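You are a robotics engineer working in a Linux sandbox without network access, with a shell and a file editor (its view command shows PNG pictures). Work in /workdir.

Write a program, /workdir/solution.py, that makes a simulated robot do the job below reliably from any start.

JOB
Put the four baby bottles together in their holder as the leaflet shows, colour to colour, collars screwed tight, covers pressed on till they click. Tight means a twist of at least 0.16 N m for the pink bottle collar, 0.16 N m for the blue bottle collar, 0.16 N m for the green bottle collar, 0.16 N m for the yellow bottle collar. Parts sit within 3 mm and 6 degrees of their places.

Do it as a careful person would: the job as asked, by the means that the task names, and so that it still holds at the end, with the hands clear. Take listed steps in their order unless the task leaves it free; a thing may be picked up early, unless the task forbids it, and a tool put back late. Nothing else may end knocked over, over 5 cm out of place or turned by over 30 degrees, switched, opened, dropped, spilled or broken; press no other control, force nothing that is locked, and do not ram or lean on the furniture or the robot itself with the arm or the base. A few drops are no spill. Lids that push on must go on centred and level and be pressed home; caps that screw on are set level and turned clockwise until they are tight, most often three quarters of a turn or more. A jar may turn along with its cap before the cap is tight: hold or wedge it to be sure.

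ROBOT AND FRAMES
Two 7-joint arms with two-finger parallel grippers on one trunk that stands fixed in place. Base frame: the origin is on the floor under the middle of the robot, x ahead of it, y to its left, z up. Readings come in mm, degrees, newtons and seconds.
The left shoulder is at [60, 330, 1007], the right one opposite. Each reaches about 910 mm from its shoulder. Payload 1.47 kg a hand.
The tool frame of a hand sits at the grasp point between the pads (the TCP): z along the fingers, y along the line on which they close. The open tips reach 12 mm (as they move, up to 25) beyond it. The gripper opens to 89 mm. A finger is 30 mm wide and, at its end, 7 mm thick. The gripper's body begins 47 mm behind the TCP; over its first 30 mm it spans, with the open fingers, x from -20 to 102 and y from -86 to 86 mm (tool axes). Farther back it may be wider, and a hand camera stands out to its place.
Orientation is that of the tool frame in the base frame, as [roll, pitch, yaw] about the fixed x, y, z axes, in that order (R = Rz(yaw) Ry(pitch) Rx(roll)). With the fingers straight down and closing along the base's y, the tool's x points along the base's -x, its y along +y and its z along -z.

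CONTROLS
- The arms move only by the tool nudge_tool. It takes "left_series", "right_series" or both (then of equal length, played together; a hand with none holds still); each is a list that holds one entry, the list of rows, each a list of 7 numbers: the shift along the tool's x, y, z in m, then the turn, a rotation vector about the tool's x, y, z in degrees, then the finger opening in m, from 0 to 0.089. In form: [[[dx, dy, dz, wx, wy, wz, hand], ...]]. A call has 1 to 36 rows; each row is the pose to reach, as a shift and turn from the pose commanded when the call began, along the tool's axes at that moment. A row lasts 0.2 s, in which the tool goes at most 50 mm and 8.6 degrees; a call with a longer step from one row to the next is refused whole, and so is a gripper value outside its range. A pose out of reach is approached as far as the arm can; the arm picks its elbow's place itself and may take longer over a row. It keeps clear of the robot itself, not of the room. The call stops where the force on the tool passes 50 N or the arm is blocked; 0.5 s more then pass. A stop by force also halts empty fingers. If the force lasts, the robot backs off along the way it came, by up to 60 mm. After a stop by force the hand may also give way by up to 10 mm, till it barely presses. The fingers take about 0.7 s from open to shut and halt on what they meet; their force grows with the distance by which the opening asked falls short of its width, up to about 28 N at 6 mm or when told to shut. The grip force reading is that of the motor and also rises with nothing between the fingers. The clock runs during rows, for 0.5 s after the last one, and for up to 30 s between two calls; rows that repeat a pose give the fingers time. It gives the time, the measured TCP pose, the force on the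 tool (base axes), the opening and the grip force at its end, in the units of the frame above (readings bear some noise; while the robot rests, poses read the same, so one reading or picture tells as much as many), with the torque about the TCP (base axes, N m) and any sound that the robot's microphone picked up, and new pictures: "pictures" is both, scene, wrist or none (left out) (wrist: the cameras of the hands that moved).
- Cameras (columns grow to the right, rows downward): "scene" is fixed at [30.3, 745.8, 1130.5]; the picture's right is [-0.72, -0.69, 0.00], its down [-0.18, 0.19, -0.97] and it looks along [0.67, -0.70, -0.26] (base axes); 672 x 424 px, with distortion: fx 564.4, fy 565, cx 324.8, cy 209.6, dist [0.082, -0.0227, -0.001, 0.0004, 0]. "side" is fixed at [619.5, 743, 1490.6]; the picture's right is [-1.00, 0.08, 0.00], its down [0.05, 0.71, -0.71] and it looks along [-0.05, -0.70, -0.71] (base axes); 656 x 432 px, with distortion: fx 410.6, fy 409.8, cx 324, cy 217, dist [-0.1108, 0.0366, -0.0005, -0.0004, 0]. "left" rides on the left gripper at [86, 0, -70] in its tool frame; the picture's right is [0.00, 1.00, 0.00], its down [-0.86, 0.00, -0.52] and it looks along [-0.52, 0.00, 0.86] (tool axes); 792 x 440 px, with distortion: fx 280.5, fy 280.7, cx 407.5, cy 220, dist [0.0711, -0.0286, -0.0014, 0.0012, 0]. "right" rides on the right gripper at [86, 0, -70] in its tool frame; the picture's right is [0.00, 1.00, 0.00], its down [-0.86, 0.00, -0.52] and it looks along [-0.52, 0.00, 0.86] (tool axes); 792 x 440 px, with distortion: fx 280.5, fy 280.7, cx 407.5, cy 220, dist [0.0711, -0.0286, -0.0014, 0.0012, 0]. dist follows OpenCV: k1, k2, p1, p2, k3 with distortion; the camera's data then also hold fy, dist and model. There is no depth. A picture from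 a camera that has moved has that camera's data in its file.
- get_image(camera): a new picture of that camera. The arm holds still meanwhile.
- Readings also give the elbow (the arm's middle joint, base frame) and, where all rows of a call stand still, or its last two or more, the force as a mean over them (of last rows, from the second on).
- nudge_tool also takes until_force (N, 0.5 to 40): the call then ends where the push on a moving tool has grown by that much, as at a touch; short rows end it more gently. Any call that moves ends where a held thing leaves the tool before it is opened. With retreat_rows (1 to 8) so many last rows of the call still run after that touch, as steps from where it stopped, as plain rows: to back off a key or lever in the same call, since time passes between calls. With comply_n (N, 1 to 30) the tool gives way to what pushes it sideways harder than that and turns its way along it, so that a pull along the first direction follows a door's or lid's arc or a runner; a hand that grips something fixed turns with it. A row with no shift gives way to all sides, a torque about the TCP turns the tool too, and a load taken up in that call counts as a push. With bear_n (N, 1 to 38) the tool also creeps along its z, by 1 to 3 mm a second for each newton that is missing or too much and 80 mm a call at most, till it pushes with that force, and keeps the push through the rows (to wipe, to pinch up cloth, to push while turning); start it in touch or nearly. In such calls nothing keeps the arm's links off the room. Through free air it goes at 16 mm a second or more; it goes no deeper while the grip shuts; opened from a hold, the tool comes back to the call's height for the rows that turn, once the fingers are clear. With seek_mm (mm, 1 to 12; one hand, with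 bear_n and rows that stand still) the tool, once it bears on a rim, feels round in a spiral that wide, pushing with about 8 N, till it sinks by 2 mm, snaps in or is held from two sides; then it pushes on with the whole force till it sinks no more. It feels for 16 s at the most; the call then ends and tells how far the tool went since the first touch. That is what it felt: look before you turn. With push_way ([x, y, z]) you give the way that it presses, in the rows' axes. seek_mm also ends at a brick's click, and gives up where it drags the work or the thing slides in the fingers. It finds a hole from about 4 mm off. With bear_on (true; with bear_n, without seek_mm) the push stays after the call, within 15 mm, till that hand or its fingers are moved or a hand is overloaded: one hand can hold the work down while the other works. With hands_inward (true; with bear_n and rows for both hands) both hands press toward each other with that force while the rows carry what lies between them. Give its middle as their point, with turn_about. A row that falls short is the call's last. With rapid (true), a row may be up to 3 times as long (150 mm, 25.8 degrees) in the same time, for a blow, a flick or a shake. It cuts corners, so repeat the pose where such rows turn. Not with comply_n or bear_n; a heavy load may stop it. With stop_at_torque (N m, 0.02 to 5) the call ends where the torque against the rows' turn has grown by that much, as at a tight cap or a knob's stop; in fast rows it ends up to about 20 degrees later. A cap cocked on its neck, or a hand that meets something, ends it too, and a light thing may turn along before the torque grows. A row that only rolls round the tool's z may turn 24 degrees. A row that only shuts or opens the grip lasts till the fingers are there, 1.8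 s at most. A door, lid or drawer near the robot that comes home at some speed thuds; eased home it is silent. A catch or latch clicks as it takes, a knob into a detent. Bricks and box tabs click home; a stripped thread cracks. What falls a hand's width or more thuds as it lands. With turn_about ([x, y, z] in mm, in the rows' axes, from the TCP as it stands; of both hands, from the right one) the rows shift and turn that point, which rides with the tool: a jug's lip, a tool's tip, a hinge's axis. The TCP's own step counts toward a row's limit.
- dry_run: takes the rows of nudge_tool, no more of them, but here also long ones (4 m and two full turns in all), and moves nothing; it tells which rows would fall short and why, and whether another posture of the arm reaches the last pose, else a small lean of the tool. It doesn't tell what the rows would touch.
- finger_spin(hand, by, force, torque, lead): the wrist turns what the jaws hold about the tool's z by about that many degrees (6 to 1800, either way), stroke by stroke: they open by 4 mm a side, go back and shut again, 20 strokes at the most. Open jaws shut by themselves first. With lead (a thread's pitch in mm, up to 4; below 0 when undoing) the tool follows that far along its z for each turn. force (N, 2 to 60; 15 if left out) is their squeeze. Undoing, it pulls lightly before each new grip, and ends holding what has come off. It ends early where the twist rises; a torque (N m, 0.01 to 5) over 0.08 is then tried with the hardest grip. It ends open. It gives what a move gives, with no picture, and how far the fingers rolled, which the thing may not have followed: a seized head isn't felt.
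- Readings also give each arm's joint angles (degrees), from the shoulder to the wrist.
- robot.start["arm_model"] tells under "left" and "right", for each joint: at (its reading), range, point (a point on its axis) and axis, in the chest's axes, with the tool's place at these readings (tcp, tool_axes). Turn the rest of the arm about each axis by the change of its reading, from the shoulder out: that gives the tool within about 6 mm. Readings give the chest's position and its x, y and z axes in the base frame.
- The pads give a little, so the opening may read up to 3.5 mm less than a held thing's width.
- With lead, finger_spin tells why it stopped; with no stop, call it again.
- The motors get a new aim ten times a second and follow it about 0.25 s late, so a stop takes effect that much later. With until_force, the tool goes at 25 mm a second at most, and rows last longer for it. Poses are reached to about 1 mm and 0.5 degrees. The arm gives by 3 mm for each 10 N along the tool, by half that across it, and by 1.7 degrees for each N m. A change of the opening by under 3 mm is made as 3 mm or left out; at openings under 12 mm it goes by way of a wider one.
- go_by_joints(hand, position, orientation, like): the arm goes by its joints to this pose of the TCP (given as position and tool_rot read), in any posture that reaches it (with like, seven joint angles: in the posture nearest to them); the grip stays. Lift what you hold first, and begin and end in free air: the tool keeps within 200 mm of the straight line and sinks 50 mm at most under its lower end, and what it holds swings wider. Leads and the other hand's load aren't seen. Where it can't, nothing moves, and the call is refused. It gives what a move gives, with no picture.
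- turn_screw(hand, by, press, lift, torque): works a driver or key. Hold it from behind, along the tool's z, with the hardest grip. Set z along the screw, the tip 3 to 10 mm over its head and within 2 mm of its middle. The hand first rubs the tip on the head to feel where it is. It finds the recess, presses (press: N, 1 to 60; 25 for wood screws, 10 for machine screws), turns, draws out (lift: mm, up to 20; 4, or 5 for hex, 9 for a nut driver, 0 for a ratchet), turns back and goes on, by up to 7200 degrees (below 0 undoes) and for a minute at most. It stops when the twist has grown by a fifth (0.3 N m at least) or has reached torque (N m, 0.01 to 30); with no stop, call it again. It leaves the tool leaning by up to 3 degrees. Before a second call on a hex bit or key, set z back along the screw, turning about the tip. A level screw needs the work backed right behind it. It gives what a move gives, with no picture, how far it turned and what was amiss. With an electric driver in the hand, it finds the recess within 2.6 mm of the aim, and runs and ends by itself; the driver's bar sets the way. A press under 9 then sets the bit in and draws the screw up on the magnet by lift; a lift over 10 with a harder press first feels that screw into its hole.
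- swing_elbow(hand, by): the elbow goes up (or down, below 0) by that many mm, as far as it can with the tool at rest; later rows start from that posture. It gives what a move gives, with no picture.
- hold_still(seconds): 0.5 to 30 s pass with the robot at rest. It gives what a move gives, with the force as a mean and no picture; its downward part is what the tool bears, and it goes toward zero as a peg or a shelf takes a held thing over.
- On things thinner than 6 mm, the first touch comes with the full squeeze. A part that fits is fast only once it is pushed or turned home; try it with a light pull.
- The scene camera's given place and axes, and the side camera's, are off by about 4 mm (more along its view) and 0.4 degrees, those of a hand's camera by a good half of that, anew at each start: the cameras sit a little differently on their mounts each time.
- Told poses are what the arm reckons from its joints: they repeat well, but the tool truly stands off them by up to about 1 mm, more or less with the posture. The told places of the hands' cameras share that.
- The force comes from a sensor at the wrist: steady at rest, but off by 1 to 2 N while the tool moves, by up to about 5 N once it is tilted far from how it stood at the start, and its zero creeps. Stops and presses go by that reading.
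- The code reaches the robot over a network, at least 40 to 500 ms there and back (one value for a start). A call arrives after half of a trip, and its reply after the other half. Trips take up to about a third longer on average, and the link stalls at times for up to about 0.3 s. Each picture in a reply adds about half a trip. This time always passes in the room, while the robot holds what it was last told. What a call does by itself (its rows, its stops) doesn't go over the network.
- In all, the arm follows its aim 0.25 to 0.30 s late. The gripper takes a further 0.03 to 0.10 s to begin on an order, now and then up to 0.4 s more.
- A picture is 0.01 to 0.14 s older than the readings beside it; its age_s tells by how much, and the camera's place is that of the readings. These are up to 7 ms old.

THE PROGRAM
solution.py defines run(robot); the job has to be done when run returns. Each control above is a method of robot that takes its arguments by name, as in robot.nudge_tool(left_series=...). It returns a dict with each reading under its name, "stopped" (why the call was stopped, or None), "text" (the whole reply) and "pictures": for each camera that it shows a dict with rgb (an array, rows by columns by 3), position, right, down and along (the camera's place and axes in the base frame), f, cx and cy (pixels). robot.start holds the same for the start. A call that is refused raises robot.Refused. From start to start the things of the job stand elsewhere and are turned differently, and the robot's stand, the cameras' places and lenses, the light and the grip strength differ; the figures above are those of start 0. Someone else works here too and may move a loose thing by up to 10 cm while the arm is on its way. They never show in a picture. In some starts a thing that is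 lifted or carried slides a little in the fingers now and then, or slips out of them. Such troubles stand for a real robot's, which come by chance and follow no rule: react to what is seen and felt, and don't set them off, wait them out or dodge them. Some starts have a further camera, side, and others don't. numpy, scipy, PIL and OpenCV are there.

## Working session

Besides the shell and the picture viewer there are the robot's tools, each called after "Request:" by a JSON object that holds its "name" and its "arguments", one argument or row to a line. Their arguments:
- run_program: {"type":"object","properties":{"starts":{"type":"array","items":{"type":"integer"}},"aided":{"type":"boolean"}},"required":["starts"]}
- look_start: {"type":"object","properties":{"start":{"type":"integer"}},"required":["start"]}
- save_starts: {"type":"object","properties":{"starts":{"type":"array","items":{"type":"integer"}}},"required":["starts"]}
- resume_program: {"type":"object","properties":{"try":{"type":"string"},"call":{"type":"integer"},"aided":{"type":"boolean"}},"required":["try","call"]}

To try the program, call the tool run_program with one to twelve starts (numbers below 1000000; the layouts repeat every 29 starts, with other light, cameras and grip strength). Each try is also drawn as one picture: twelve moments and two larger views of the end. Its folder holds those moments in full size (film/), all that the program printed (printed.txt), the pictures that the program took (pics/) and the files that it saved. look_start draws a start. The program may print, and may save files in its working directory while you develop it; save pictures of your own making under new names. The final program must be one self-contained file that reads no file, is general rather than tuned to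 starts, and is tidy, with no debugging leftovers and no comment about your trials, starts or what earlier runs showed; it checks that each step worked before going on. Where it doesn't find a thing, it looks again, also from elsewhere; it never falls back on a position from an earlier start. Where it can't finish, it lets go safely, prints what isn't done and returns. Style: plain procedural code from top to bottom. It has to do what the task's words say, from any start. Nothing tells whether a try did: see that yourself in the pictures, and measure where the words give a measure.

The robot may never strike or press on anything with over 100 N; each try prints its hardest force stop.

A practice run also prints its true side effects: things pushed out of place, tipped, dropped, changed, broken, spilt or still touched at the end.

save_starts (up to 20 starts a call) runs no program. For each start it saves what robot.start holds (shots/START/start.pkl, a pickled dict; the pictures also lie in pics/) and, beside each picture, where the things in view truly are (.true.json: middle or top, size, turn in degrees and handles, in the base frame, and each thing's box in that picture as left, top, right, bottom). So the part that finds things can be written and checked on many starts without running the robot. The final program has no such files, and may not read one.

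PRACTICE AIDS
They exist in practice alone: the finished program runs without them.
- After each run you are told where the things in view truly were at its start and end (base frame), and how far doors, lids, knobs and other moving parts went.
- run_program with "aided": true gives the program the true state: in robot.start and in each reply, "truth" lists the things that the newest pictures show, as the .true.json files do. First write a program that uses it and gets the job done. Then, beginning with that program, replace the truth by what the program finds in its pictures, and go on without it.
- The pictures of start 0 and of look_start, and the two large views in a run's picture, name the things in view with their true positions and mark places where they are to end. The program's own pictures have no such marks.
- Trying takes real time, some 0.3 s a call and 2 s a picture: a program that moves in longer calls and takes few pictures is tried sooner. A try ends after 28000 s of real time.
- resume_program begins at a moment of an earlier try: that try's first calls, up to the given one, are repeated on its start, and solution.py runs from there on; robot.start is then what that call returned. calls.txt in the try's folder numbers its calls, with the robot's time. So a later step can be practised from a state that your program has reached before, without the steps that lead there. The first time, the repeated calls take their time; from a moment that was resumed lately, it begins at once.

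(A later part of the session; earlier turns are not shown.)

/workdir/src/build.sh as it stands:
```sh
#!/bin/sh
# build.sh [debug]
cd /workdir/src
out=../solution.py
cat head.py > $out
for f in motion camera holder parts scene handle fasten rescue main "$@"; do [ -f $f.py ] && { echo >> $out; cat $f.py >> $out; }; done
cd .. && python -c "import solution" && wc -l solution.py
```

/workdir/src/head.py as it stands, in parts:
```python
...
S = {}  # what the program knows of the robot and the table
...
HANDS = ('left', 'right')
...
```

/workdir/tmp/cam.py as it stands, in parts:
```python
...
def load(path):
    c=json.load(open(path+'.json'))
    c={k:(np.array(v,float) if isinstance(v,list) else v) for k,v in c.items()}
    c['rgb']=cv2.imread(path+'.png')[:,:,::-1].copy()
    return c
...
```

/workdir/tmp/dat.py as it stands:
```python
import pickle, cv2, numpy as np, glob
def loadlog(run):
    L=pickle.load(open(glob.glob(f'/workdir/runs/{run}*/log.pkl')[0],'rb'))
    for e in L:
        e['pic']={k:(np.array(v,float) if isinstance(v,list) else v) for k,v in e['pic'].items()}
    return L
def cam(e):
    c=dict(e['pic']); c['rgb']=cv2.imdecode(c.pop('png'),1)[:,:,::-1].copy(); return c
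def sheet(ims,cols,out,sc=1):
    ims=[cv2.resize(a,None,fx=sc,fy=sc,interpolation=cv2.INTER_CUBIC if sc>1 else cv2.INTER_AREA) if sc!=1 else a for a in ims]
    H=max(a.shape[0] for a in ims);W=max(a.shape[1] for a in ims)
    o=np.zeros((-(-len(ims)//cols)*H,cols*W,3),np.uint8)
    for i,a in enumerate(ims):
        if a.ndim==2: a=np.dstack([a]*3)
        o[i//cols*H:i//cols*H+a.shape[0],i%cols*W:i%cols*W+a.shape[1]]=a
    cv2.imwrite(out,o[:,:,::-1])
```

```bash
cd /workdir && cat src/scene.py src/handle.py
```

```text
# ---------------------------------------------------------------- what is on the table

def table_height():
    return S['holder'][2] - HOLDER_HEIGHT


def on_holder(points, margin=0):
    local = (np.asarray(points)[..., :2] - S['holder'][:2]) @ turn_z(S['holder'][3])[:2, :2]
    return np.all(np.abs(local - HOLDER_MIDDLE) < HOLDER_HALF + margin, axis=-1)


def name_colour(views, part):
    """Give a part the colour that it shows; False if no part of its kind looks like that."""
    red, yellow, _ = tint_of(views, part)
    hue, strength = np.degrees(np.arctan2(yellow, red)), np.hypot(red, yellow)
    if part['kind'] == 'vent':
        return strength < .2
    if part['kind'] == 'teat':
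        return abs(hue - TEAT_HUE) < 12 and .25 < strength < .55
    misses = {colour: abs((hue - HUE[colour] + 180) % 360 - 180) for colour in COLOURS}
    part['colour'] = min(misses, key=misses.get)
    return part['kind'] == 'bottle' or (misses[part['colour']] < 30 and strength > .08)


def fit_peaks(views, part, low, high):
    """Where between two corners a part of this kind and attitude may be, likeliest first."""
    middle = np.r_[(low + high) / 2, middle_of(part)[2]]
    step = 2.4 * min(np.linalg.norm(view['eye'] - middle) / view['focal'][0] for view in views)
    shifts = grid(10 * step, step)
    xs, ys = (np.arange(a + 10 * step, b + 10 * step, 21 * step) for a, b in zip(low, high))
    fits = np.block([[match(views, dict(part, foot=np.array([x, y, part['foot'][2]])), shifts).reshape(21, 21) for y in ys] for x in xs])
    peaks = np.argwhere((fits == maximum_filter(fits, int(24 / step))) & (fits > .5 * PART[part['kind']]['least_fit']))
    peaks = peaks[np.argsort(-fits[tuple(peaks.T)])]
    return [dict(part, foot=np.r_[low + peak * step, part['foot'][2]]) for peak in peaks]


def merit(part):
    return part['fit'] / PART[part['kind']]['least_fit']


def find_standing(views, low, high, kinds=ORDER):
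    """The parts that stand between two corners, off the holder."""
    found = []
    for kind in kinds:
        model = new_part(kind, [0, 0, table_height() + PART[kind]['stand']], lowest=PART[kind]['lowest'])
        peaks = [part for part in fit_peaks(views, model, low, high) if not on_holder(part['foot'], 8)]
        found += [part for part in (home_in(views, part, 4) for part in peaks[:12]) if merit(part) > 1 and name_colour(views, part)]
    kept = []
    for part in sorted(found, key=merit, reverse=True):
        if all(np.linalg.norm(part['foot'][:2] - other['foot'][:2]) > 30 for other in kept):
            kept.append(part)
    return kept


def map_table(views, low, high):
    """The table's outline, and upright cylinders (x, y, radius, top) wherever something other than the holder covers it."""
    cells = np.stack(np.meshgrid(*(np.arange(a, b, 8.) for a, b in zip(low, high)), [table_height()], indexing='ij'), -1)[:, :, 0]

    def tints(points):
        for view in views:
            pixels = project(view, points)
            yield (sample(view['log'], pixels) - S['white'][view['hand']]) @ TINT_AXES.T, in_sight(view, points, pixels)

    near = on_holder(cells, 130) & ~on_holder(cells, 10)
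    bare = np.median(np.concatenate([tint[seen & near] for tint, seen in tints(cells)]), axis=0)
    tops = np.full(cells.shape[:2], CLUTTER_HEIGHT)
    for height in (45, 30, 15, 0):
        for tint, seen in tints(cells + height * UP):
            tops[seen & (np.linalg.norm((tint - bare) * [1, 1, .06], axis=-1) < .085)] = height
    pieces, _ = label(binary_opening(tops == 0, np.ones((2, 2))))
    table = pieces == np.bincount(pieces[near & (pieces > 0)]).argmax()
    outline = ConvexHull(cells[table][:, :2]).equations
    covered = (tops > 0) & (inside_table(cells, outline) > 6) & ~on_holder(cells, 6)
    return outline, np.column_stack([cells[covered][:, :2], np.full(covered.sum(), 6), table_height() + tops[covered]])


def inside_table(points, outline):
    """How far points lie inside the table's outline."""
    return -(np.asarray(points)[..., :2] @ outline[:, :2].T + outline[:, 2]).max(-1)


def posts_of(part):
    """Upright cylinders (x, y, radius, top) that enclose a part."""
    lean = np.hypot(*part['axis'][:2])
    return [(*(part['foot'] + height * part['axis'])[:2], radius, (part['foot'] + height * part['axis'])[2] + radius * lean)
            for radius, height in SHAPE[part['kind']]['rings']]


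def in_plain_view(view, part, others):
    """Whether a view would show a part whole, with neither the fingers nor other parts in front of it."""
    points = appearance(view, part)[0][::4]
    rays = points[:, None] + (view['eye'] - points)[:, None] * np.linspace(.05, .7, 14)[:, None]
    posts = [post for other in others if other is not part for post in posts_of(other)]
    hidden = (clearances(rays.reshape(-1, 3), posts) < 0).reshape(len(points), -1).any(1)
    return np.mean(in_sight(view, points, project(view, points)) & ~hidden) > .85


def known_parts():
    return S['loose'] + [part for stack in S['stacks'].values() for part in stack]


def obstacles(without=None, near=None):
    """Everything on the table as upright cylinders, or those within 230 mm of a place."""
    posts = [(*holder_frame(S['holder'], (x, y))[:2], 20, S['holder'][2]) for x in (-35, -7, 22) for y in np.linspace(-143, 143, 13)]
    posts += [post for part in known_parts() if part is not without for post in posts_of(part)]
    posts = np.vstack([posts, S['clutter']])
    return posts if near is None else posts[np.linalg.norm(posts[:, :2] - near[:2], axis=1) < 230]


def seen_again(views, part, reach):
    """The part where the views show it, within reach mm of where it was; None if it isn't there."""
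    found = home_in([for_kind(view, part['kind']) for view in views], part, reach)
    if merit(found) > 1 and (part['kind'] != 'teat' or name_colour(views, found)):
        return found
    return None


def survey():
    """Look over the whole table with both hands and note anew where everything is."""
    middle, views = S['holder'][:3] - HOLDER_HEIGHT * UP, []
    for hand in sorted(HANDS, key=lambda hand: hand != S['busy']):
        side = np.sign(S['shoulder'][hand][1])
        for ahead, aside, turn in ((10, 90, 0), (-10, 290, 0), (-130, 290, 15), (-130, 60, -15)):
            views.append(look_at(hand, middle + [ahead, side * aside, 0], 290, side * turn))
    low, high = middle[:2] - [320, 500], middle[:2] + [190, 500]
    S['outline'], clutter = map_table(views, low, high)
    for stack in S['stacks'].values():
        while stack and not seen_again(views, stack[-1], 5):
            stack.pop()
    S['loose'] = []
    wanted = missing_parts()
    for part in find_standing(views, low, high, {kind for kind, _ in wanted}):
        if (part['kind'], part['colour']) in wanted and inside_table(part['foot'], S['outline']) > 0:
            wanted.remove((part['kind'], part['colour']))
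            S['loose'].append(part)
    for part in S['loose']:
        if part['kind'] != 'vent':
            clutter = clutter[np.linalg.norm(clutter[:, :2] - part['foot'][:2], axis=1) > PART[part['kind']]['radius'] + 10]
    S['clutter'], S['fresh'] = clutter, True


def missing_parts():
    """Kind and colour of each part that isn't put on yet; vents and teats have no colour."""
    return [(kind, None if kind in ('vent', 'teat') else colour) for colour, stack in S['stacks'].items() for kind in ORDER[len(stack):]]

# ---------------------------------------------------------------- taking and leaving parts

def room_at(pose, opening, posts):
    """How freely the open hand stands at a pose: 0 with room to spare, less when it is tight, -inf where it would touch."""
    spaces = clearances(gripper_points(opening) @ pose[1].T + pose[0], posts)
    return -np.sum(np.maximum(1 - spaces / 10, 0) ** 2) if spaces.min() > .5 else -np.inf


def best_yaw(hand, foot, lean, grip, posts):
    """The worth and the yaw of the best grasp at foot that the arm can also lift over everything."""
    options = [(-np.inf, 0)]
    for turn in (0, 15, -15, 30, -30, 45, -45, 60, -60, 75, -75, 90, -90):
        pose = grasp_pose(foot, bearing(hand, foot) + turn, lean, grip)
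        top = raised(pose, max(S['tallest'] + 10 - foot[2], 0))
        if max(options)[0] < -abs(turn) / 40 and min(spare_reach(hand, *pose), spare_reach(hand, *top)) > RESERVE:
            options.append((room_at(pose, grip['open'], posts) - abs(turn) / 40, bearing(hand, foot) + turn))
    return max(options)


def plan_move(part, goal):
    """The best hand, lean and yaws to take a standing part and leave it with its foot at goal; None if there is no way."""
    S['tallest'] = obstacles()[:, 3].max()
    ends = [(foot, obstacles(part, foot)) for foot in (part['foot'], goal)]
    plans = []
    for hand, lean in product(HANDS, range(14, 43, 2)):
        (first, take_yaw), (last, leave_yaw) = (best_yaw(hand, foot, lean, GRIP[part['kind']], posts) for foot, posts in ends)
        worth = first + last - lean / 10 - .3 * (hand != S['busy']) - np.linalg.norm(goal - part['foot']) / 400
        plans.append(dict(worth=worth, part=part, goal=goal, hand=hand, lean=lean, take_yaw=take_yaw, leave_yaw=leave_yaw))
    best = max(plans, key=lambda plan: plan['worth'])
    return best if best['worth'] > -np.inf else None


def neighbours_in_place(view, part):
    """Whether the loose parts round a part are still where they were, as far as the view shows them."""
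    return all(seen_again([view], other, 6) for other in S['loose']
               if other is not part and np.linalg.norm((other['foot'] - part['foot'])[:2]) < 190 and in_plain_view(view, other, known_parts()))


def forget(part):
    for parts in (S['loose'], *S['stacks'].values()):
        parts[:] = [other for other in parts if other is not part]


def holding(hand, grip):
    return grip['gaps'][0] < reading(hand, 'finger_gap') < grip['gaps'][1]


def in_tool_frame(hand, part):
    """A part that the pads have centred between them, in the tool's frame."""
    position, rotation = measured(hand)
    axis = part['axis'] @ rotation * [1, 0, 1]
    return dict(part, foot=(part['foot'] - position) @ rotation * [1, 0, 1], axis=axis / np.linalg.norm(axis))


def in_base_frame(hand, load):
    """The part in the hand, squashed as the grip squashes it."""
    position, rotation = measured(hand)
    dent = 1 - reading(hand, 'finger_gap') / GRIP[load['kind']]['width'] if PART[load['kind']]['soft'] else 0
    return dict(load, foot=position + rotation @ load['foot'], axis=rotation @ load['axis'],
                squash=np.eye(3) - dent * np.outer(rotation[:, 1], rotation[:, 1]))


def take(hand, part, pose_for, grip):
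    """Grip a part after two looks at it, pose_for giving the grasp pose. Returns it in the tool's frame, or None."""
    pose = pose_for(part)
    view = look(hand, way_over(hand, pose)[:2], opening=89)
    found = seen_again([view], part, 12)
    if not found or not (S['fresh'] or neighbours_in_place(view, part)):
        return None
    S['fresh'], pose = False, pose_for(found)
    over = max(post[3] for post in posts_of(found)) + 14 - (gripper_points(grip['width']) @ pose[1].T + pose[0])[:, 2].min()
    stay(hand, opening=grip['open'])
    view = look(hand, [raised(pose, over)])
    if in_plain_view(view, part, known_parts()):
        found = seen_again([view], found, 10)
    if not found:
        return None
    pose = pose_for(found)
    if np.linalg.norm((pose[0] - S['aim'][hand][0])[:2]) > 1.5:
        move(hand, [raised(pose, over)])
    if not move(hand, [pose], step=8, until_force=6) and measured(hand)[0][2] > pose[0][2] + 3:
        return None
    stay(hand, opening=0)
    if not holding(hand, grip):
        stay(hand, opening=grip['open'])
        return None
    forget(part)
    return in_tool_frame(hand, found)


def rise_needed(pose, load, posts):
    """How much higher than at a pose the hand has to be, to keep itself and its load 8 mm from everything."""
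    circle = np.array([[0, 0, 0]] + [turn_z(angle)[:, 0] for angle in range(0, 360, 30)])
    hull = np.concatenate([circle * radius + height * UP for radius, height in SHAPE[load['kind']]['rings']])
    points = np.vstack([gripper_points(GRIP[load['kind']]['width']), hull @ frame_of(load['axis']).T + load['foot']]) @ pose[1].T + pose[0]
    aside, above = post_distances(points, posts)
    return max(0, 8 - min(above[aside < 8].min(initial=8), points[:, 2].min() - table_height()))


def carry_way(hand, load, goal):
    """Poses from the hand to over a goal pose, on a straight line that is arched over what stands in the way."""
    poses, posts = [S['aim'][hand]] + poses_between(S['aim'][hand], goal, 14), obstacles()
    heights = maximum_filter(np.array([pose[0][2] + rise_needed(pose, load, posts) for pose in poses]), 3)
    heights = np.minimum(np.maximum.accumulate(heights), np.maximum.accumulate(heights[::-1])[::-1])
    for i in range(len(heights) - 2, -1, -1):
        heights[i] = max(heights[i], heights[i + 1] - 14)
    return [raised(pose, height - pose[0][2]) for pose, height in zip(poses, heights)]


def pose_with(load, foot, rotation):
    """The tool pose that puts the load's foot at a place."""
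    return foot - rotation @ load['foot'], rotation


def hover_over(load, foot, rotation):
    pose = pose_with(load, foot, rotation)
    return raised(pose, rise_needed(pose, load, obstacles()))


def bring_near(hand, load, foot, rotation, grip):
    """Carry the load to just short of a place and see how it now sits in the fingers. Returns it and the view, or None if it is lost."""
    hover = hover_over(load, foot, rotation)
    short = hover[0] - 40 * turn_z(bearing(hand, foot))[:, 0], rotation
    for _ in range(2):
        view = look(hand, carry_way(hand, load, short), step=25)
        if not holding(hand, grip):
            return None, view
        if np.linalg.norm((measured(hand)[0] - short[0])[:2]) < 15:
            break
        move(hand, way_over(hand, short)[:2], step=25)
    found = find_held(view, in_base_frame(hand, load))
    return (in_tool_frame(hand, found) if merit(found) > .8 else load), view


def lower(hand, load, foot, rotation):
    """Let the load down over a place till it touches. Returns by how much it then stands too high; -inf with no touch."""
    pose = pose_with(load, foot, rotation)
    move(hand, carry_way(hand, load, hover_over(load, foot, rotation)), step=25)
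    if np.linalg.norm((measured(hand)[0] - pose[0])[:2]) > 5 or move(hand, [raised(pose, -7)], step=4, until_force=3):
        return -np.inf
    return measured(hand)[0][2] - pose[0][2]


def seat_load(hand, load, foot, rotation):
    """Let the load into its seat, feeling for it if it stops on a rim; False if it doesn't get there."""
    high = lower(hand, load, foot, rotation)
    slack = PART[load['kind']]['slack'][1]
    if high > .7 * slack and load['kind'] != 'teat' and holding(hand, GRIP[load['kind']]):
        stay(hand, 3, bear_n=7, seek_mm=5)
        high = measured(hand)[0][2] - pose_with(load, foot, rotation)[0][2]
    return -6 < high < slack and holding(hand, GRIP[load['kind']])


def let_go(hand, grip, part):
    """Open the fingers, rise, and look for the part that they held; None if it isn't about there."""
    stay(hand, opening=grip['open'])
    view = look(hand, [raised(S['aim'][hand], PART[part['kind']]['tall'] - grip['height'] + 44)])
    return seen_again([view], part, 12)


def free_spots(radius):
    """Places on the table with that much room round them, the roomiest and most central first."""
    spots = S['holder'][:3] - [140, 0, HOLDER_HEIGHT] + grid(400, 20)
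    spots = spots[(inside_table(spots, S['outline']) > radius + 10) & (spots[:, 0] < S['holder'][0] + 40)]
    room = post_distances(spots, obstacles())[0].min(1)
    order = np.argsort(np.abs(spots[:, 1]) / 12 - np.minimum(room, radius + 30))
    return spots[order][room[order] > radius]


def put_aside(hand, load):
    """Stand the load on a free place of the table, with the hand leaning as it does."""
    grip, lean = GRIP[load['kind']], yaw_and_lean(S['aim'][hand][1])[1]
    for spot in free_spots(PART[load['kind']]['radius'] + 8)[:60]:
        worth, yaw = best_yaw(hand, spot, lean, grip, obstacles(near=spot))
        if worth > -np.inf:
            lower(hand, load, spot, attitude(yaw, lean))
            break
    stay(hand, opening=grip['open'])
```

```bash
cd /workdir && cat src/fasten.py src/main.py src/debug.py
```

```text
# ---------------------------------------------------------------- screwing and pressing

def bear(hand, foot, yaws, grip, push, **options):
    """Push down with the grip on the upright line through foot while turning through yaws; False if the arm was stopped.

    The arm bows outward under a push, so it aims inward by a part of that."""
    height, lean = S['aim'][hand][0][2], yaw_and_lean(S['aim'][hand][1])[1]
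    centre = foot - BOW * push * turn_z(bearing(hand, foot))[:, 0]
    poses = [grasp_pose(centre, yaw, lean, grip) for yaw in yaws]
    return send(hand, [(np.r_[position[:2], height], rotation, 0) for position, rotation in poses], bear_n=push, **options)


def ease(hand, foot, grip):
    """Take the push off and bring the bottle upright again."""
    for _ in range(2):
        if bear(hand, foot, [yaw_and_lean(S['aim'][hand][1])[0]] * 7, grip, 1):
            break


def twist(hand, foot, rest):
    """The twist that holds the hand back from turning clockwise about the upright line through foot."""
    return (reading(hand, 'ft_torque') - rest + np.cross(measured(hand)[0] - foot, force(hand)) / 1000)[2]


def stroke(hand, foot, yaws, lean, grip, push):
    """Grip the collar at the first yaw and turn it, pushing down, through the others.

    Returns the opening of the grip and the twists felt at the yaws reached."""
    swing = np.linspace(yaw_and_lean(S['aim'][hand][1])[0], yaws[0], 13)
    move(hand, [grasp_pose(foot + 1.5 * UP, yaw, lean, grip) for yaw in swing] + [grasp_pose(foot, yaws[0], lean, grip)], opening=grip['open'])
    rest, twists = reading(hand, 'ft_torque'), []
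    S['zero'][hand] = reading(hand, 'ft_force').clip(-4, 4)
    stay(hand, opening=0)
    gap = reading(hand, 'finger_gap')
    if holding(hand, grip):
        if bear(hand, foot, [yaws[0]] * (4 + int(push / 7)), grip, push):
            for start, end in zip(yaws, yaws[1:]):
                if not holding(hand, grip) or not bear(hand, foot, np.linspace(start, end, int((start - end) / 6) + 2)[1:], grip, push):
                    break
                twists.append(twist(hand, foot, rest))
        gap = reading(hand, 'finger_gap')
        ease(hand, foot, grip)
    stay(hand, opening=grip['open'])
    return gap, twists


def screw_tight(collar):
    """Turn a collar down and tighten it, while a push on it keeps its bottle from turning in the well."""
    foot, span = collar['foot'].copy(), 44

    def reaches(hand, lean):
        poses = [grasp_pose(foot, bearing(hand, foot) + turn, lean, GRIP['step']) for turn in (-span, 0, span)]
        return min(spare_reach(hand, *pose) for pose in poses) > RESERVE

    lean, _, hand = min(((lean, hand != S['busy'], hand) for hand, lean in product(HANDS, range(20, 41, 2)) if reaches(hand, lean)),
                        default=(40, 0, S['busy']))
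    use(hand)
    yaws = bearing(hand, foot) + np.linspace(span, -span, 5)
    move(hand, way_over(hand, raised(grasp_pose(foot, yaws[0], lean, GRIP['collar']), 45)), opening=GRIP['collar']['open'])
    move(hand, [grasp_pose(foot, yaws[0], lean, GRIP['collar'])], step=8, until_force=8)
    tight_height = table_height() + TIGHT_SEAT
    while foot[2] > tight_height + .8:
        _, twists = stroke(hand, foot + 2 * UP, yaws[::4], lean, GRIP['collar'], 12)
        foot[2] -= THREAD_PITCH * 2 * span / 360
        if twists and twists[-1] > .08:
            break
    foot[2], push, felt = tight_height, 31, []
    for _ in range(10):
        gap, twists = stroke(hand, foot, yaws, lean, GRIP['step'], push)
        felt += [value for value in twists if value > TIGHT_TWIST]
        if len(felt) >= 2:
            break
        if gap > GRIP['step']['gaps'][1]:
            foot[2] = min(foot[2] + 1.1, tight_height + 5)
        elif gap < GRIP['step']['gaps'][0]:
            foot[2] = max(foot[2] - 1.1, tight_height - 3)
        elif len(twists) < 4:
            push = max(push - 2, 25)
    collar['foot'] = np.r_[foot[:2], tight_height]
    return len(felt) >= 2, let_go(hand, GRIP['step'], collar)


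def press_on(hand, foot):
    """Push the cover in the hand home, harder each time till it clicks."""
    for push in (20, 27, 34):
        if not clicked():
            bear(hand, foot, [yaw_and_lean(S['aim'][hand][1])[0]] * 10, GRIP['cover'], push)
    ease(hand, foot, GRIP['cover'])
    return clicked()


def clicked():
    return 'snap' in S['heard'] or 'click' in S['heard']

# ---------------------------------------------------------------- the job

def seat_for(kind, colour):
    """Where a part's foot belongs: over the middle of its well, or over the bottle as it stands there."""
    stack = S['stacks'][colour]
    middle = stack[0]['foot'] if stack else holder_frame(S['holder'], (0, WELL_PLACES[S['wells'].index(colour)]))
    return np.r_[middle[:2], table_height() + PART[kind]['seat']]


def best_plan(parts, goal):
    plans = [plan for plan in (plan_move(part, goal) for part in parts) if plan]
    return max(plans, key=lambda plan: plan['worth'], default=None)


def plan_step(kind, colour):
    """A move that puts the next part on a bottle; a vent may come from a bottle that the other arm can serve anew."""
    parts = [part for part in S['loose'] if part['kind'] == kind and part['colour'] in (None, colour)]
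    plan = best_plan(parts, seat_for(kind, colour))
    if plan is None and kind == 'vent':
        lent = [stack[-1] for other, stack in S['stacks'].items() if len(stack) == 2]
        plan = best_plan(lent, seat_for(kind, colour)) if parts else None
    return plan


def put_on(plan, colour):
    """Carry out a move onto a bottle and check it. False if the table may now be otherwise than noted."""
    hand, part, goal, stack = plan['hand'], plan['part'], plan['goal'], S['stacks'][colour]
    kind, rotation = part['kind'], attitude(plan['leave_yaw'], plan['lean'])
    grip = GRIP[kind]
    use(hand)
    load = take(hand, part, lambda found: grasp_pose(found['foot'], plan['take_yaw'], plan['lean'], grip), grip)
    if load is None:
        return False
    for _ in range(3):
        load, view = bring_near(hand, load, goal, rotation, grip)
        if load is None:
            return False
        if kind == 'collar' and not seen_again([view], stack[-1], 5):
            put_aside(hand, load)
            return False
        S['heard'] = ''
        if seat_load(hand, load, goal, rotation):
            break
    else:
        if kind != 'vent':
            put_aside(hand, load)
            return False
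        lower(hand, load, goal, rotation)
    if kind == 'cover':
        S['fast'][kind, colour] = press_on(hand, goal)
    found = let_go(hand, grip, new_part(kind, goal, part['colour'], lowest=dict(bottle=25, vent=57, teat=2).get(kind, -1)))
    if found is None:
        return False
    if np.linalg.norm(found['foot'] - goal) > PART[kind]['slack'][0]:
        S['loose'].append(found)
        return True
    stack.append(found)
    if kind == 'collar':
        S['fast'][kind, colour], seen = screw_tight(found)
        return seen is not None
    return True


def open_steps():
    """The next step of each unfinished bottle, in the leaflet's order; of one kind, the bottle farthest from those parts first."""
    def distance(kind, colour):
        return sum(np.linalg.norm(part['foot'] - seat_for(kind, colour)) for part in S['loose'] if part['kind'] == kind)

    steps = [(ORDER[len(stack)], colour) for colour, stack in S['stacks'].items() if len(stack) < len(ORDER)]
    return sorted((step for step in steps if S['tries'].get(step, 0) < 5), key=lambda step: (ORDER.index(step[0]), -distance(*step)))


def assemble():
    survey()
    while open_steps():
        steps = [step for step in open_steps() if step[0] == open_steps()[0][0]]
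        step, plan = next(((step, plan) for step in steps for plan in [plan_step(*step)] if plan), (steps[0], None))
        S['tries'][step] = S['tries'].get(step, 0) + (1 if plan else 2)
        if not (plan and put_on(plan, step[1])):
            survey()


def report():
    undone = [f'{colour} bottle: {", ".join(ORDER[len(stack):])} not put on' for colour, stack in S['stacks'].items() if len(stack) < len(ORDER)]
    undone += [f'{colour} {kind}: not known to be {"tight" if kind == "collar" else "clicked home"}' for (kind, colour), fast in S['fast'].items() if not fast]
    print('Not done - ' + '; '.join(undone) if undone else 'All four bottles are put together.')


def run(robot):
    S.clear()
    S.update(robot=robot, reply=robot.start, heard='', busy=None, aim={}, white={}, shoulder={}, tries={}, fast={}, loose=[],
             stacks={colour: [] for colour in COLOURS}, opening=dict.fromkeys(HANDS, 89), agreed=dict.fromkeys(HANDS, 1),
             bias=dict.fromkeys(HANDS, np.zeros(3)), zero=dict.fromkeys(HANDS, np.zeros(3)), mount=dict.fromkeys(HANDS, np.zeros(6)))
    for hand, side in zip(HANDS, (1, -1)):
        S['shoulder'][hand] = np.array([60., 330 * side, 1007])
        home = S['shoulder'][hand] * [1, 1.2, 1] + [440, 0, 20]
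        orientation = Rot.from_matrix(attitude(0, 12)).as_euler('xyz', degrees=True)
        S['reply'] = robot.go_by_joints(hand=hand, position=home.tolist(), orientation=orientation.tolist(), like=[0, 0, 0, 120, 0, 50, 0])
        S['aim'][hand], S['free_height'] = measured(hand), home[2] - 40
    if all(meet_holder(hand) for hand in HANDS):
        assemble()
    if S['busy']:
        park(S['busy'])
    report()

import pickle as _pickle, time as _time
_LOG = []
def _short(x):
    if isinstance(x, dict):
        if 'worth' in x: return 'plan %s %s %s w%.1f lean %d yaw %.0f %.0f' % (x['hand'], _short(x['part']), _short(x['goal']), x['worth'], x['lean'], x['take_yaw'], x['leave_yaw'])
        if 'kind' in x: return '%s/%s%s%s%s' % (x['kind'], (x['colour'] or '')[:2], _short(x['foot']), '' if x['axis'][2] > .999 else 'ax' + _short(x['axis'] * 10), ' f%.2f' % x['fit'] if 'fit' in x else '')
        return '{}'
    if isinstance(x, np.ndarray): return '(' + ' '.join('%.1f' % v for v in x.ravel()[:6]) + ')' if x.ndim else '%.1f' % x
    if isinstance(x, (list, tuple)): return '[' + ', '.join(_short(v) for v in x[:6]) + ']'
    if isinstance(x, float): return '%.2f' % x
    return str(x)
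def _true(part):
    names = dict(bottle='baby bottle', vent='vent', teat='bottle teat', collar='collar', cover='cover')
    ts = [t for t in S.get('truth', []) if names[part['kind']] in t['name'] and (part['colour'] or '') in t['name']]
    if not ts: return ''
    mid = part['foot'] + part['axis'] * PART[part['kind']]['tall'] / 2
    t = min(ts, key=lambda t: np.linalg.norm(t['centre'] - mid))
    return ' T%s t%s' % (_short(mid - t['centre']), t['tilt'])
def _trace(name, args=(), hand=True):
    f = globals()[name]
    def g(*a, **k):
        r = f(*a, **k); h = S['busy'] or 'left'
        extra = ' gap %.1f F%s' % (reading(h, 'finger_gap'), _short(force(h))) if hand else ''
        out = r[0] if name == 'bring_near' else r
        if isinstance(out, dict) and 'kind' in out: extra += _true(in_base_frame(h, out) if name in ('take', 'bring_near') else out)
        print('%d %.0f' % (S.get('calls', 0), S['reply']['time_s']), name, *[_short(a[i]) for i in args], '->', _short(out) + extra, S['heard'][-30:] if name in ('press_on', 'seat_load', 'screw_tight') else '', flush=True)
        return r
    globals()[name] = g
for _n, _a, _h in (('feel_holder', (0,), 1), ('plan_step', (0, 1), 0), ('take', (), 1), ('bring_near', (), 1), ('lower', (), 1), ('seat_load', (), 1), ('let_go', (), 0), ('neighbours_in_place', (), 0),
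                   ('stroke', (1, 3, 5), 0), ('screw_tight', (), 0), ('press_on', (), 1), ('put_aside', (), 0), ('put_on', (), 0)):
    _trace(_n, _a, _h)
_send, _make_view, _survey, _run, _seen_again = send, make_view, survey, run, seen_again
def send(hand, rows, **o):
    r = _send(hand, rows, **o); S['calls'] = S.get('calls', 2) + 1
    if S['reply'].get('truth'): S['truth'] = S['reply']['truth']
    st = S['reply']['stopped']
    if st and not ('until_force' in o and 'force on the tool changed' in st): print('   STOP', S['calls'], st[:150], _short(measured(hand)[0]), _short(force(hand)), S['heard'][-40:])
    return r
def make_view(hand, picture, tool, gap):
    import sys
    pic = dict(picture); pic['png'] = cv2.imencode('.png', np.asarray(pic.pop('rgb'))[:, :, ::-1])[1]
    v = _make_view(hand, picture, tool, gap); v['n'] = len(_LOG)
    _LOG.append(dict(tag=sys._getframe(2).f_code.co_name + '/' + sys._getframe(3).f_code.co_name, hand=hand, pic=pic, truth=S['reply'].get('truth'), pose=tool, gap=gap, time=S['reply']['time_s'], call=S.get('calls'),
                     state=_pickle.dumps({k: v for k, v in S.items() if k not in ('robot', 'reply', 'truth')})))
    return v
def seen_again(views, part, reach):
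    r = _seen_again(views, part, reach)
    if r is None: print('   UNSEEN pic', views[0]['n'], _short(part), '->', _short(home_in([for_kind(v, part['kind']) for v in views], part, reach)))
    return r
def survey():
    t = _time.process_time(); _survey()
    print('%d %.0f' % (S['calls'], S['reply']['time_s']), 'SURVEY pic', len(_LOG), 'cpu %.0f' % (_time.process_time() - t), len(S['loose']), 'loose of', len(missing_parts()), {c: len(s) for c, s in S['stacks'].items()}, 'holder', _short(S['holder']), 'bias', _short(S['bias']['right']))
    print('   ', *[_short(p) for p in sorted(S['loose'], key=lambda p: ORDER.index(p['kind']))])
def run(robot):
    try: _run(robot)
    finally: _pickle.dump(_LOG, open('log.pkl', 'wb'))
```

```bash
cd /workdir && python - <<'E'
import pickle,numpy as np
for s in range(0,29,3):
    d=pickle.load(open(f'shots/{s}/start.pkl','rb'))
    print(s,d['chest position'],np.round(d['chest axes'][0],3),d['arm_model']['left']['point'][0],d['arm_model']['right']['point'][0], d['left_position'], d['right_position'])
print(d.keys())
E
cat tmp/dev.py | head -80
```

```text
0 [-0.0, -0.0, 1007.1] [1. 0. 0.] [60.0, 330.0, 0.0] [60.0, -330.0, 0.0] [472.1, 250.4, 1013.3] [433.6, -160.3, 996.6]
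3 [-0.1, 0.0, 1007.0] [1. 0. 0.] [60.0, 330.0, 0.0] [60.0, -330.0, 0.0] [461.4, 270.7, 1001.8] [444.6, -128.5, 1030.8]
6 [-0.0, 0.1, 1007.1] [1. 0. 0.] [60.0, 330.0, 0.0] [60.0, -330.0, 0.0] [397.9, 235.0, 1062.9] [365.7, -139.4, 1078.5]
9 [-0.1, -0.1, 1007.0] [1. 0. 0.] [60.0, 330.0, 0.0] [60.0, -330.0, 0.0] [422.3, 189.3, 1008.8] [460.5, -655.2, 1087.6]
12 [0.2, 0.1, 1007.0] [1. 0. 0.] [60.0, 330.0, 0.0] [60.0, -330.0, 0.0] [426.3, 179.5, 1069.6] [436.9, -152.9, 1066.5]
15 [0.1, 0.0, 1007.0] [1. 0. 0.] [60.0, 330.0, 0.0] [60.0, -330.0, 0.0] [423.9, 185.1, 1009.0] [444.3, -129.3, 1051.1]
18 [0.0, -0.1, 1007.2] [1. 0. 0.] [60.0, 330.0, 0.0] [60.0, -330.0, 0.0] [385.5, 255.9, 1090.0] [380.6, -570.1, 1061.0]
21 [0.0, -0.0, 1007.1] [1. 0. 0.] [60.0, 330.0, 0.0] [60.0, -330.0, 0.0] [389.9, 248.6, 1086.3] [442.3, -137.4, 1021.1]
24 [-0.1, 0.1, 1007.1] [1. 0. 0.] [60.0, 330.0, 0.0] [60.0, -330.0, 0.0] [430.3, 169.6, 1046.7] [428.4, -174.6, 1066.3]
27 [-0.1, 0.1, 1007.0] [1. 0. 0.] [60.0, 330.0, 0.0] [60.0, -330.0, 0.0] [428.8, 173.7, 1044.5] [438.4, -148.3, 1032.3]
dict_keys(['stopped', 'text', 'time_s', 'left_position', 'left_tool_rot', 'left_ft_force', 'left_ft_torque', 'left_finger_gap', 'left_grip_force', 'left_joint angles', 'left_elbow', 'right_position', 'right_tool_rot', 'right_ft_force', 'right_ft_torque', 'right_finger_gap', 'right_grip_force', 'right_joint angles', 'right_elbow', 'chest position', 'chest axes', 'pictures', 'arm_model'])
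import sys,os,time,pickle; sys.path.insert(0,'/workdir/tmp')
from dat import loadlog,cam,sheet
for _f in ('head','motion','camera','holder','parts','scene'):
    if os.path.exists(f'/workdir/src/{_f}.py'): exec(compile(open(f'/workdir/src/{_f}.py').read(),f'/workdir/src/{_f}.py','exec'))
np.set_printoptions(precision=2,suppress=True,linewidth=200)
RUNS=['016_start13','017_start8','017_start11','017_start21','017_start5']
def V(e):
    c=cam(e); v=make_view(e['hand'],c,e['pose'],e['gap']); v['rgb']=c['rgb']; return v
def setup(run):
    L=loadlog(run); f=f'/workdir/tmp/cal_{run}.pkl'
    if not os.path.exists(f):
        S['mount']={h:np.zeros(6) for h in ('left','right')}; S['holder']={};S['white']={}
        for h in ('left','right'):
            vs=[V(e) for e in L if e['tag']=='survey' and e['hand']==h]
            S['holder'][h],S['mount'][h],sh=fit_holder(vs,np.array([751,105,769.5,0]),np.zeros(6),np.array([9,9,9,3,1.5,1.5,2.5,.25,.25,.25]))
            S['white'][h]=holder_white(vs,S['holder'][h])
        pickle.dump({k:S[k] for k in ('mount','holder','white')},open(f,'wb'))
    S.update(pickle.load(open(f,'rb'))); S['holders']=S['holder']; S['holder']=(S['holders']['left']+S['holders']['right'])/2
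    return L
TALL=dict(bottle=98,vent=67,teat=40,collar=24,cover=45)
NAME=dict(bottle='baby bottle',vent='vent',teat='bottle teat',collar='collar',cover='cover')
def truths(e):
    out=[]
    for t in e['truth']:
        k=[k for k in NAME if NAME[k] in t['name']][0]; col=[c for c in COLOURS if c in t['name']]
        out.append(dict(kind=k,colour=col[0] if col else None,foot=np.array(t['centre'])-TALL[k]/2*UP,tilt=t['tilt']))
    return out
def crop(v,P,half,out=300):
    u=project(v,P); s=out/(2*half*v['focal'][0]/((P-v['eye'])@v['axes'][:,2]))
    M=np.array([[s,0,out/2-s*u[0]],[0,s,out/2-s*u[1]]])
    return cv2.warpAffine(v['rgb'],M,(out,out),flags=cv2.INTER_CUBIC),M
def ideal(v,P,half,out=300):
    # pinhole view centred on P, world up is up
    d=P-v['eye'];d/=np.linalg.norm(d);r=np.cross(d,UP);r/=np.linalg.norm(r);dn=np.cross(d,r)
    a=(np.arange(out)-out/2)*2*half/out
    pts=P+a[None,:,None]*r+a[:,None,None]*dn
    im=cv2.remap(v['rgb'],project(v,pts).astype(np.float32),None,cv2.INTER_CUBIC)
    D=np.linalg.norm(P-v['eye'])
    def pj(Q):
        q=Q-v['eye'];q=q*D/(q@d)[...,None]; return np.stack([q@r,q@dn],-1)*out/(2*half)+out/2
    return im,pj
def overlay(v,parts,half=40,out=380,gain=1.6):
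    im,M=crop(v,middle_of(parts[0]),half,out); im=cv2.convertScaleAbs(im,alpha=gain)
    for p,col in zip(parts,[(0,255,0),(255,255,0),(0,255,255)]):
        pts=appearance(v,p)[0]; px=project(v,pts); ok=in_sight(v,pts,px)
        for q,o in zip(px,ok): cv2.circle(im,tuple(((M@[*q,1])*8).round().astype(int)),8,col if o else (255,0,0),-1,cv2.LINE_AA,3)
    return im
def cases(tags,runs=None):
    """(entry, view, true part, expected part)"""
    for run in runs or RUNS:
        L=setup(run)
        for e in L:
            if not e['part']: continue
            P,Q=e['pose']; k,c,at=e['part']; ts=[t for t in truths(e) if t['kind']==k]
            if not ts: continue
            held=e['tag'] in('held','lifted','above','over')
            t=min(ts,key=lambda t:np.linalg.norm(t['foot']-at))
            if e['tag']=='held': inh=Q.T@(t['foot']-P)
            if e['tag'] not in tags: continue
            if held:
                at=P+Q@inh; t=min(ts,key=lambda t:np.linalg.norm(t['foot']-at))
            if np.linalg.norm(t['foot']-at)>20 or t['tilt']>6 or (held and e['gap']<4): continue
            dz=S['holders'][e['hand']][:3]-[751.1,105.1,769.5]
            part=new_part(k,t['foot']+dz,c,lowest=57 if k=='vent' else 25 if k=='bottle' and e['tag']=='placed' else -1)
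            if held and k in('teat','cover'): part['squash']=np.eye(3)-(1-e['gap']/dict(teat=10.8,cover=48.5)[k])*np.outer(Q[:,1],Q[:,1])
            yield e,V(e),part,dict(part,foot=at+dz),run
```

```bash
cd /workdir && python - <<'E'
s=open('src/main.py').read()
s=s.replace("""    for hand, side in zip(HANDS, (1, -1)):
        S['shoulder'][hand] = np.array([60., 330 * side, 1007])
""","""    for hand in HANDS:
        S['shoulder'][hand] = np.add(robot.start['chest position'], robot.start['arm_model'][hand]['point'][0])
""")
open('src/main.py','w').write(s)
E
src/build.sh debug
```

```text
1169 solution.py
```

Request:
{"name": "run_program", "arguments": {
  "starts": [30,33],
  "aided": true
}}

```text
start 30: the program ran to its end; ended at 1294 s after 519 calls; force stops 0; side effects: none; picture: runs/020_start30/film.png
truly, at the start (base frame, mm): pink baby bottle middle [685.0, 295.0, 789.0], turned -106.0 degrees; vent tube middle [768.0, -163.0, 784.0], turned -115.0 degrees; bottle teat middle [682.0, 226.0, 760.0], turned -75.0 degrees; blue baby bottle middle [616.0, 396.0, 789.0], turned -98.0 degrees; vent tube middle [740.0, -223.0, 784.0], turned -115.0 degrees; bottle teat middle [669.0, 132.0, 760.0], turned -88.0 degrees; green baby bottle middle [569.0, 299.0, 789.0], turned -78.0 degrees; vent tube middle [828.0, -191.0, 784.0], turned -115.0 degrees; bottle teat middle [671.0, 76.0, 760.0], turned -92.0 degrees; yellow baby bottle middle [722.0, 404.0, 789.0], turned -61.0 degrees; vent tube middle [800.0, -251.0, 784.0], turned -115.0 degrees; bottle teat middle [647.0, -11.0, 760.0], turned -103.0 degrees; pink bottle collar middle [568.0, 69.0, 752.0], turned -89.0 degrees; pink teat cover middle [650.0, -88.0, 762.0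], turned -82.0 degrees; blue bottle collar middle [589.0, 213.0, 752.0], turned -96.0 degrees; blue teat cover middle [570.0, -122.0, 762.0], turned -70.0 degrees
truly, at the end (base frame, mm): pink baby bottle middle [752.0, 221.0, 794.0], turned 138.0 degrees; vent tube middle [752.0, 222.0, 818.0], turned 178.0 degrees; bottle teat middle [751.0, 144.0, 868.0], turned -168.0 degrees; blue baby bottle middle [751.0, 144.0, 794.0], turned 138.0 degrees; vent tube middle [752.0, 67.0, 818.0], turned 179.0 degrees; bottle teat middle [752.0, 68.0, 868.0], turned 180.0 degrees; green baby bottle middle [752.0, 67.0, 794.0], turned 177.0 degrees; vent tube middle [751.0, 144.0, 818.0], turned -179.0 degrees; bottle teat middle [752.0, 221.0, 868.0], turned -174.0 degrees; yellow baby bottle middle [751.0, -12.0, 794.0], turned 80.0 degrees; vent tube middle [750.0, -12.0, 818.0], turned 75.0 degrees; bottle teat middle [750.0, -12.0, 868.0], turned 64.0 degrees; pink bottle collar middle [752.0, 221.0, 845.0], turned -51.0 degrees; pink teat cover middle [752.0, 221.0, 873.0], turned -54.0 degrees; blue bottle collar middle [751.0, 144.0, 845.0], turned -75.0 degrees; blue teat cover middle [751.0, 144.0, 873.0], turned -43.0 degrees
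p cover pink -> plan left cover/pi(649.7 -87.1 740.6) f1.11 (750.9 221.9 852.6) w-2.3 lean 14 yaw -35 -9 
468 1160 neighbours_in_place -> True 
472 1168 take -> cover/pi(-7.0 0.0 32.8)ax(2.4 -0.0 -9.7) f1.04 gap 41.3 F(0.4 0.3 1.6) T(-1.5 0.8 0.1) t0 
473 1175 bring_near -> cover/pi(-6.2 0.0 32.2)ax(2.4 -0.0 -9.7) f0.72 gap 41.3 F(0.0 0.0 0.0) T(-0.2 -0.5 0.8) t0 
475 1180 lower -> 0.29 gap 46.7 F(-0.2 -0.2 0.7) 
475 1180 seat_load -> True gap 46.7 F(-0.2 -0.2 0.7) 
478 1188 press_on -> True gap 46.4 F(0.4 0.1 2.8) heard: snap
480 1191 let_go -> cover/pi(750.9 221.1 852.6) f0.86 T(-1.1 0.1 2.1) t0 
480 1191 put_on -> True 
480 1191 plan_step cover blue -> plan left cover/bl(569.8 -121.8 740.6) f1.03 (750.3 143.6 852.6) w-2.3 lean 14 yaw -42 -15 
481 1194 neighbours_in_place -> True 
485 1202 take -> cover/bl(-6.5 0.0 32.2)ax(2.4 -0.0 -9.7) f1.05 gap 42.4 F(-0.2 0.0 0.0) T(-0.4 0.2 0.1) t0 
486 1209 bring_near -> cover/bl(-6.0 0.0 32.1)ax(2.4 -0.0 -9.7) f0.90 gap 42.4 F(0.0 0.0 0.0) T(-0.1 -0.1 0.9) t0 
488 1214 lower -> -0.24 gap 48.1 F(0.2 0.3 1.2) 
488 1214 seat_load -> True gap 48.1 F(0.2 0.3 1.2) 
490 1219 press_on -> True gap 48.1 F(0.2 -0.4 2.1) heard: snap
492 1222 let_go -> cover/bl(750.6 143.3 852.6) f0.82 T(-0.4 -0.7 2.1) t0 
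492 1222 put_on -> True 
492 1222 plan_step cover green -> plan left cover/gr(567.2 -212.6 740.6) f0.87 (751.8 66.5 852.6) w-2.6 lean 16 yaw -47 -21 
493 1226 neighbours_in_place -> True 
497 1234 take -> cover/gr(-7.9 0.0 32.6)ax(2.7 0.0 -9.6) f1.10 gap 42.1 F(-0.2 0.1 -0.1) 
498 1241 bring_near -> cover/gr(-6.7 0.0 31.6)ax(2.7 -0.0 -9.6) f0.91 gap 42.1 F(0.0 0.0 0.0) 
500 1246 lower -> 0.74 gap 47.5 F(-0.1 0.5 1.0) 
500 1246 seat_load -> True gap 47.5 F(-0.1 0.5 1.0) 
502 1251 press_on -> True gap 47.5 F(0.1 0.3 2.1) heard: snap
504 1254 let_go -> cover/gr(751.0 66.8 852.6) f0.77 
504 1254 put_on -> True 
504 1254 plan_step cover yellow -> plan right cover/ye(652.8 -191.9 740.6) f1.14 (750.9 -12.1 852.6) w-2.7 lean 18 yaw 13 25 
506 1261 neighbours_in_place -> True 
510 1269 take -> cover/ye(-8.8 -0.0 33.1)ax(3.1 -0.0 -9.5) f1.09 gap 42.4 F(0.2 0.2 2.8) 
511 1274 bring_near -> cover/ye(-8.0 -0.0 32.4)ax(3.1 0.0 -9.5) f0.87 gap 42.4 F(0.0 0.0 0.0) 
513 1279 lower -> 0.58 gap 48.1 F(-0.3 -0.4 1.1) 
513 1279 seat_load -> True gap 48.1 F(-0.3 -0.4 1.1) 
516 1286 press_on -> True gap 48.1 F(0.4 0.4 2.7) heard: snap
518 1289 let_go -> cover/ye(750.9 -12.1 852.6) f0.87 
518 1289 put_on -> True 
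All four bottles are put together.

start 33: the program ran to its end; ended at 1313 s after 466 calls; force stops 0; side effects: none; picture: runs/020_start33/film.png
truly, at the start (base frame, mm): pink baby bottle middle [732.0, 299.0, 789.0], turned -75.0 degrees; vent tube middle [734.0, -153.0, 784.0], turned -75.0 degrees; bottle teat middle [649.0, 248.0, 760.0], turned -80.0 degrees; blue baby bottle middle [625.0, 408.0, 789.0], turned -80.0 degrees; vent tube middle [751.0, -216.0, 784.0], turned -75.0 degrees; bottle teat middle [679.0, 173.0, 760.0], turned -109.0 degrees; green baby bottle middle [635.0, 319.0, 789.0], turned -61.0 degrees; vent tube middle [798.0, -135.0, 784.0], turned -75.0 degrees; bottle teat middle [655.0, 71.0, 760.0], turned -69.0 degrees; yellow baby bottle middle [768.0, 401.0, 789.0], turned -69.0 degrees; vent tube middle [815.0, -199.0, 784.0], turned -75.0 degrees; bottle teat middle [650.0, -8.0, 760.0], turned -79.0 degrees; pink bottle collar middle [588.0, 70.0, 752.0], turned -82.0 degrees; pink teat cover middle [656.0, -116.0, 762.0], turned -73.0 degrees; blue bottle collar middle [548.0, 212.0, 752.0], turned -82.0 degrees; blue teat cover middle [563.0, -122.0, 762.0], turned -88.0 degrees
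truly, at the end (base frame, mm): pink baby bottle middle [752.0, 223.0, 794.0], turned 167.0 degrees; vent tube middle [752.0, 223.0, 818.0], turned -132.0 degrees; bottle teat middle [749.0, 142.0, 868.0], turned -77.0 degrees; blue baby bottle middle [750.0, 142.0, 794.0], turned -102.0 degrees; vent tube middle [750.0, -11.0, 818.0], turned -151.0 degrees; bottle teat middle [752.0, 223.0, 868.0], turned 169.0 degrees; green baby bottle middle [750.0, 65.0, 794.0], turned -180.0 degrees; vent tube middle [750.0, 142.0, 818.0], turned -42.0 degrees; bottle teat middle [750.0, 65.0, 868.0], turned -168.0 degrees; yellow baby bottle middle [751.0, -11.0, 794.0], turned 167.0 degrees; vent tube middle [750.0, 65.0, 818.0], turned -154.0 degrees; bottle teat middle [751.0, -11.0, 868.0], turned 180.0 degrees; pink bottle collar middle [752.0, 223.0, 845.0], turned -39.0 degrees; pink teat cover middle [752.0, 223.0, 873.0], turned -48.0 degrees; blue bottle collar middle [750.0, 142.0, 850.0], turned -87.0 degrees; blue teat cover middle [563.0, -122.0, 762.0], turned -88.0 degrees
ottle blue -> None 
416 1104 SURVEY pic 99 cpu 23 4 loose of 8 {'pink': 4, 'blue': 0, 'green': 4, 'yellow': 4} holder (752.0 104.8 762.7 -0.1) bias (-1.7 0.1 6.9)
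    cover/ye(655.3 -211.5 733.2) f1.09 cover/pi(656.8 -115.7 733.2) f1.08 cover/bl(563.2 -121.9 733.2) f0.98 cover/gr(546.7 -219.7 733.2) f0.92
416 1104 plan_step bottle blue -> None 
425 1153 SURVEY pic 107 cpu 23 4 loose of 8 {'pink': 4, 'blue': 0, 'green': 4, 'yellow': 4} holder (752.0 104.8 762.7 -0.1) bias (-1.7 0.1 6.9)
    cover/pi(656.6 -116.1 733.2) f1.10 cover/ye(655.5 -211.7 733.2) f1.08 cover/bl(563.6 -122.2 733.2) f0.98 cover/gr(546.6 -219.9 733.2) f0.91
425 1153 plan_step cover pink -> plan left cover/pi(656.6 -116.1 733.2) f1.10 (752.5 221.3 845.2) w-2.6 lean 14 yaw -37 -9 
431 1193 take -> cover/pi(-7.5 -0.0 33.2)ax(2.5 0.0 -9.7) f0.97 gap 43.1 F(-0.3 0.0 2.3) T(-0.9 0.9 -7.3) t0 
432 1200 bring_near -> cover/pi(-7.7 0.0 33.4)ax(2.5 0.0 -9.7) f0.76 gap 43.1 F(0.0 0.0 0.0) T(-1.0 -0.0 -7.3) t0 
434 1205 lower -> 3.39 gap 48.4 F(-0.2 0.0 -0.2) 
435 1222 seat_load -> True gap 48.4 F(-1.6 -0.1 7.2) 
437 1226 press_on -> True gap 48.4 F(0.8 0.8 2.1) heard: snap
439 1229 let_go -> cover/pi(752.2 223.4 845.2) f0.83 T(0.2 0.4 -5.3) t0 
439 1229 put_on -> True 
439 1229 plan_step cover green -> plan left cover/gr(546.6 -219.9 733.2) f0.91 (752.8 65.3 845.2) w-2.3 lean 14 yaw -48 -21 
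440 1234 neighbours_in_place -> True 
444 1241 take -> cover/gr(-7.9 -0.0 33.0)ax(2.5 0.0 -9.7) f1.02 gap 43.1 F(0.0 -0.1 2.1) 
445 1249 bring_near -> cover/gr(-7.8 -0.0 33.2)ax(2.5 0.0 -9.7) f0.82 gap 43.1 F(0.0 0.0 0.0) 
447 1253 lower -> 4.09 gap 48.7 F(0.0 -0.2 0.6) 
448 1270 seat_load -> True gap 48.7 F(1.0 2.1 6.0) 
450 1275 press_on -> True gap 48.7 F(0.7 2.3 1.4) heard: snap
452 1278 let_go -> cover/gr(750.3 65.0 845.2) f0.81 
452 1278 put_on -> True 
452 1278 plan_step cover yellow -> plan right cover/ye(655.5 -211.7 733.2) f1.08 (752.3 -12.2 845.2) w-2.7 lean 18 yaw 11 25 
454 1286 neighbours_in_place -> True 
458 1294 take -> cover/ye(-7.3 0.0 33.2)ax(3.1 -0.0 -9.5) f1.12 gap 42.0 F(-0.1 -0.2 0.1) 
459 1300 bring_near -> cover/ye(-5.8 -0.0 32.2)ax(3.1 -0.0 -9.5) f0.86 gap 42.0 F(0.0 0.0 0.0) 
461 1305 lower -> 1.28 gap 47.6 F(0.1 -0.1 0.8) 
461 1305 seat_load -> True gap 47.6 F(0.1 -0.1 0.8) 
463 1309 press_on -> True gap 47.3 F(0.0 0.1 0.9) heard: snap
465 1311 let_go -> cover/ye(752.1 -11.2 845.2) f0.89 
465 1311 put_on -> True 
Not done - blue bottle: bottle, vent, teat, collar, cover not put on
```

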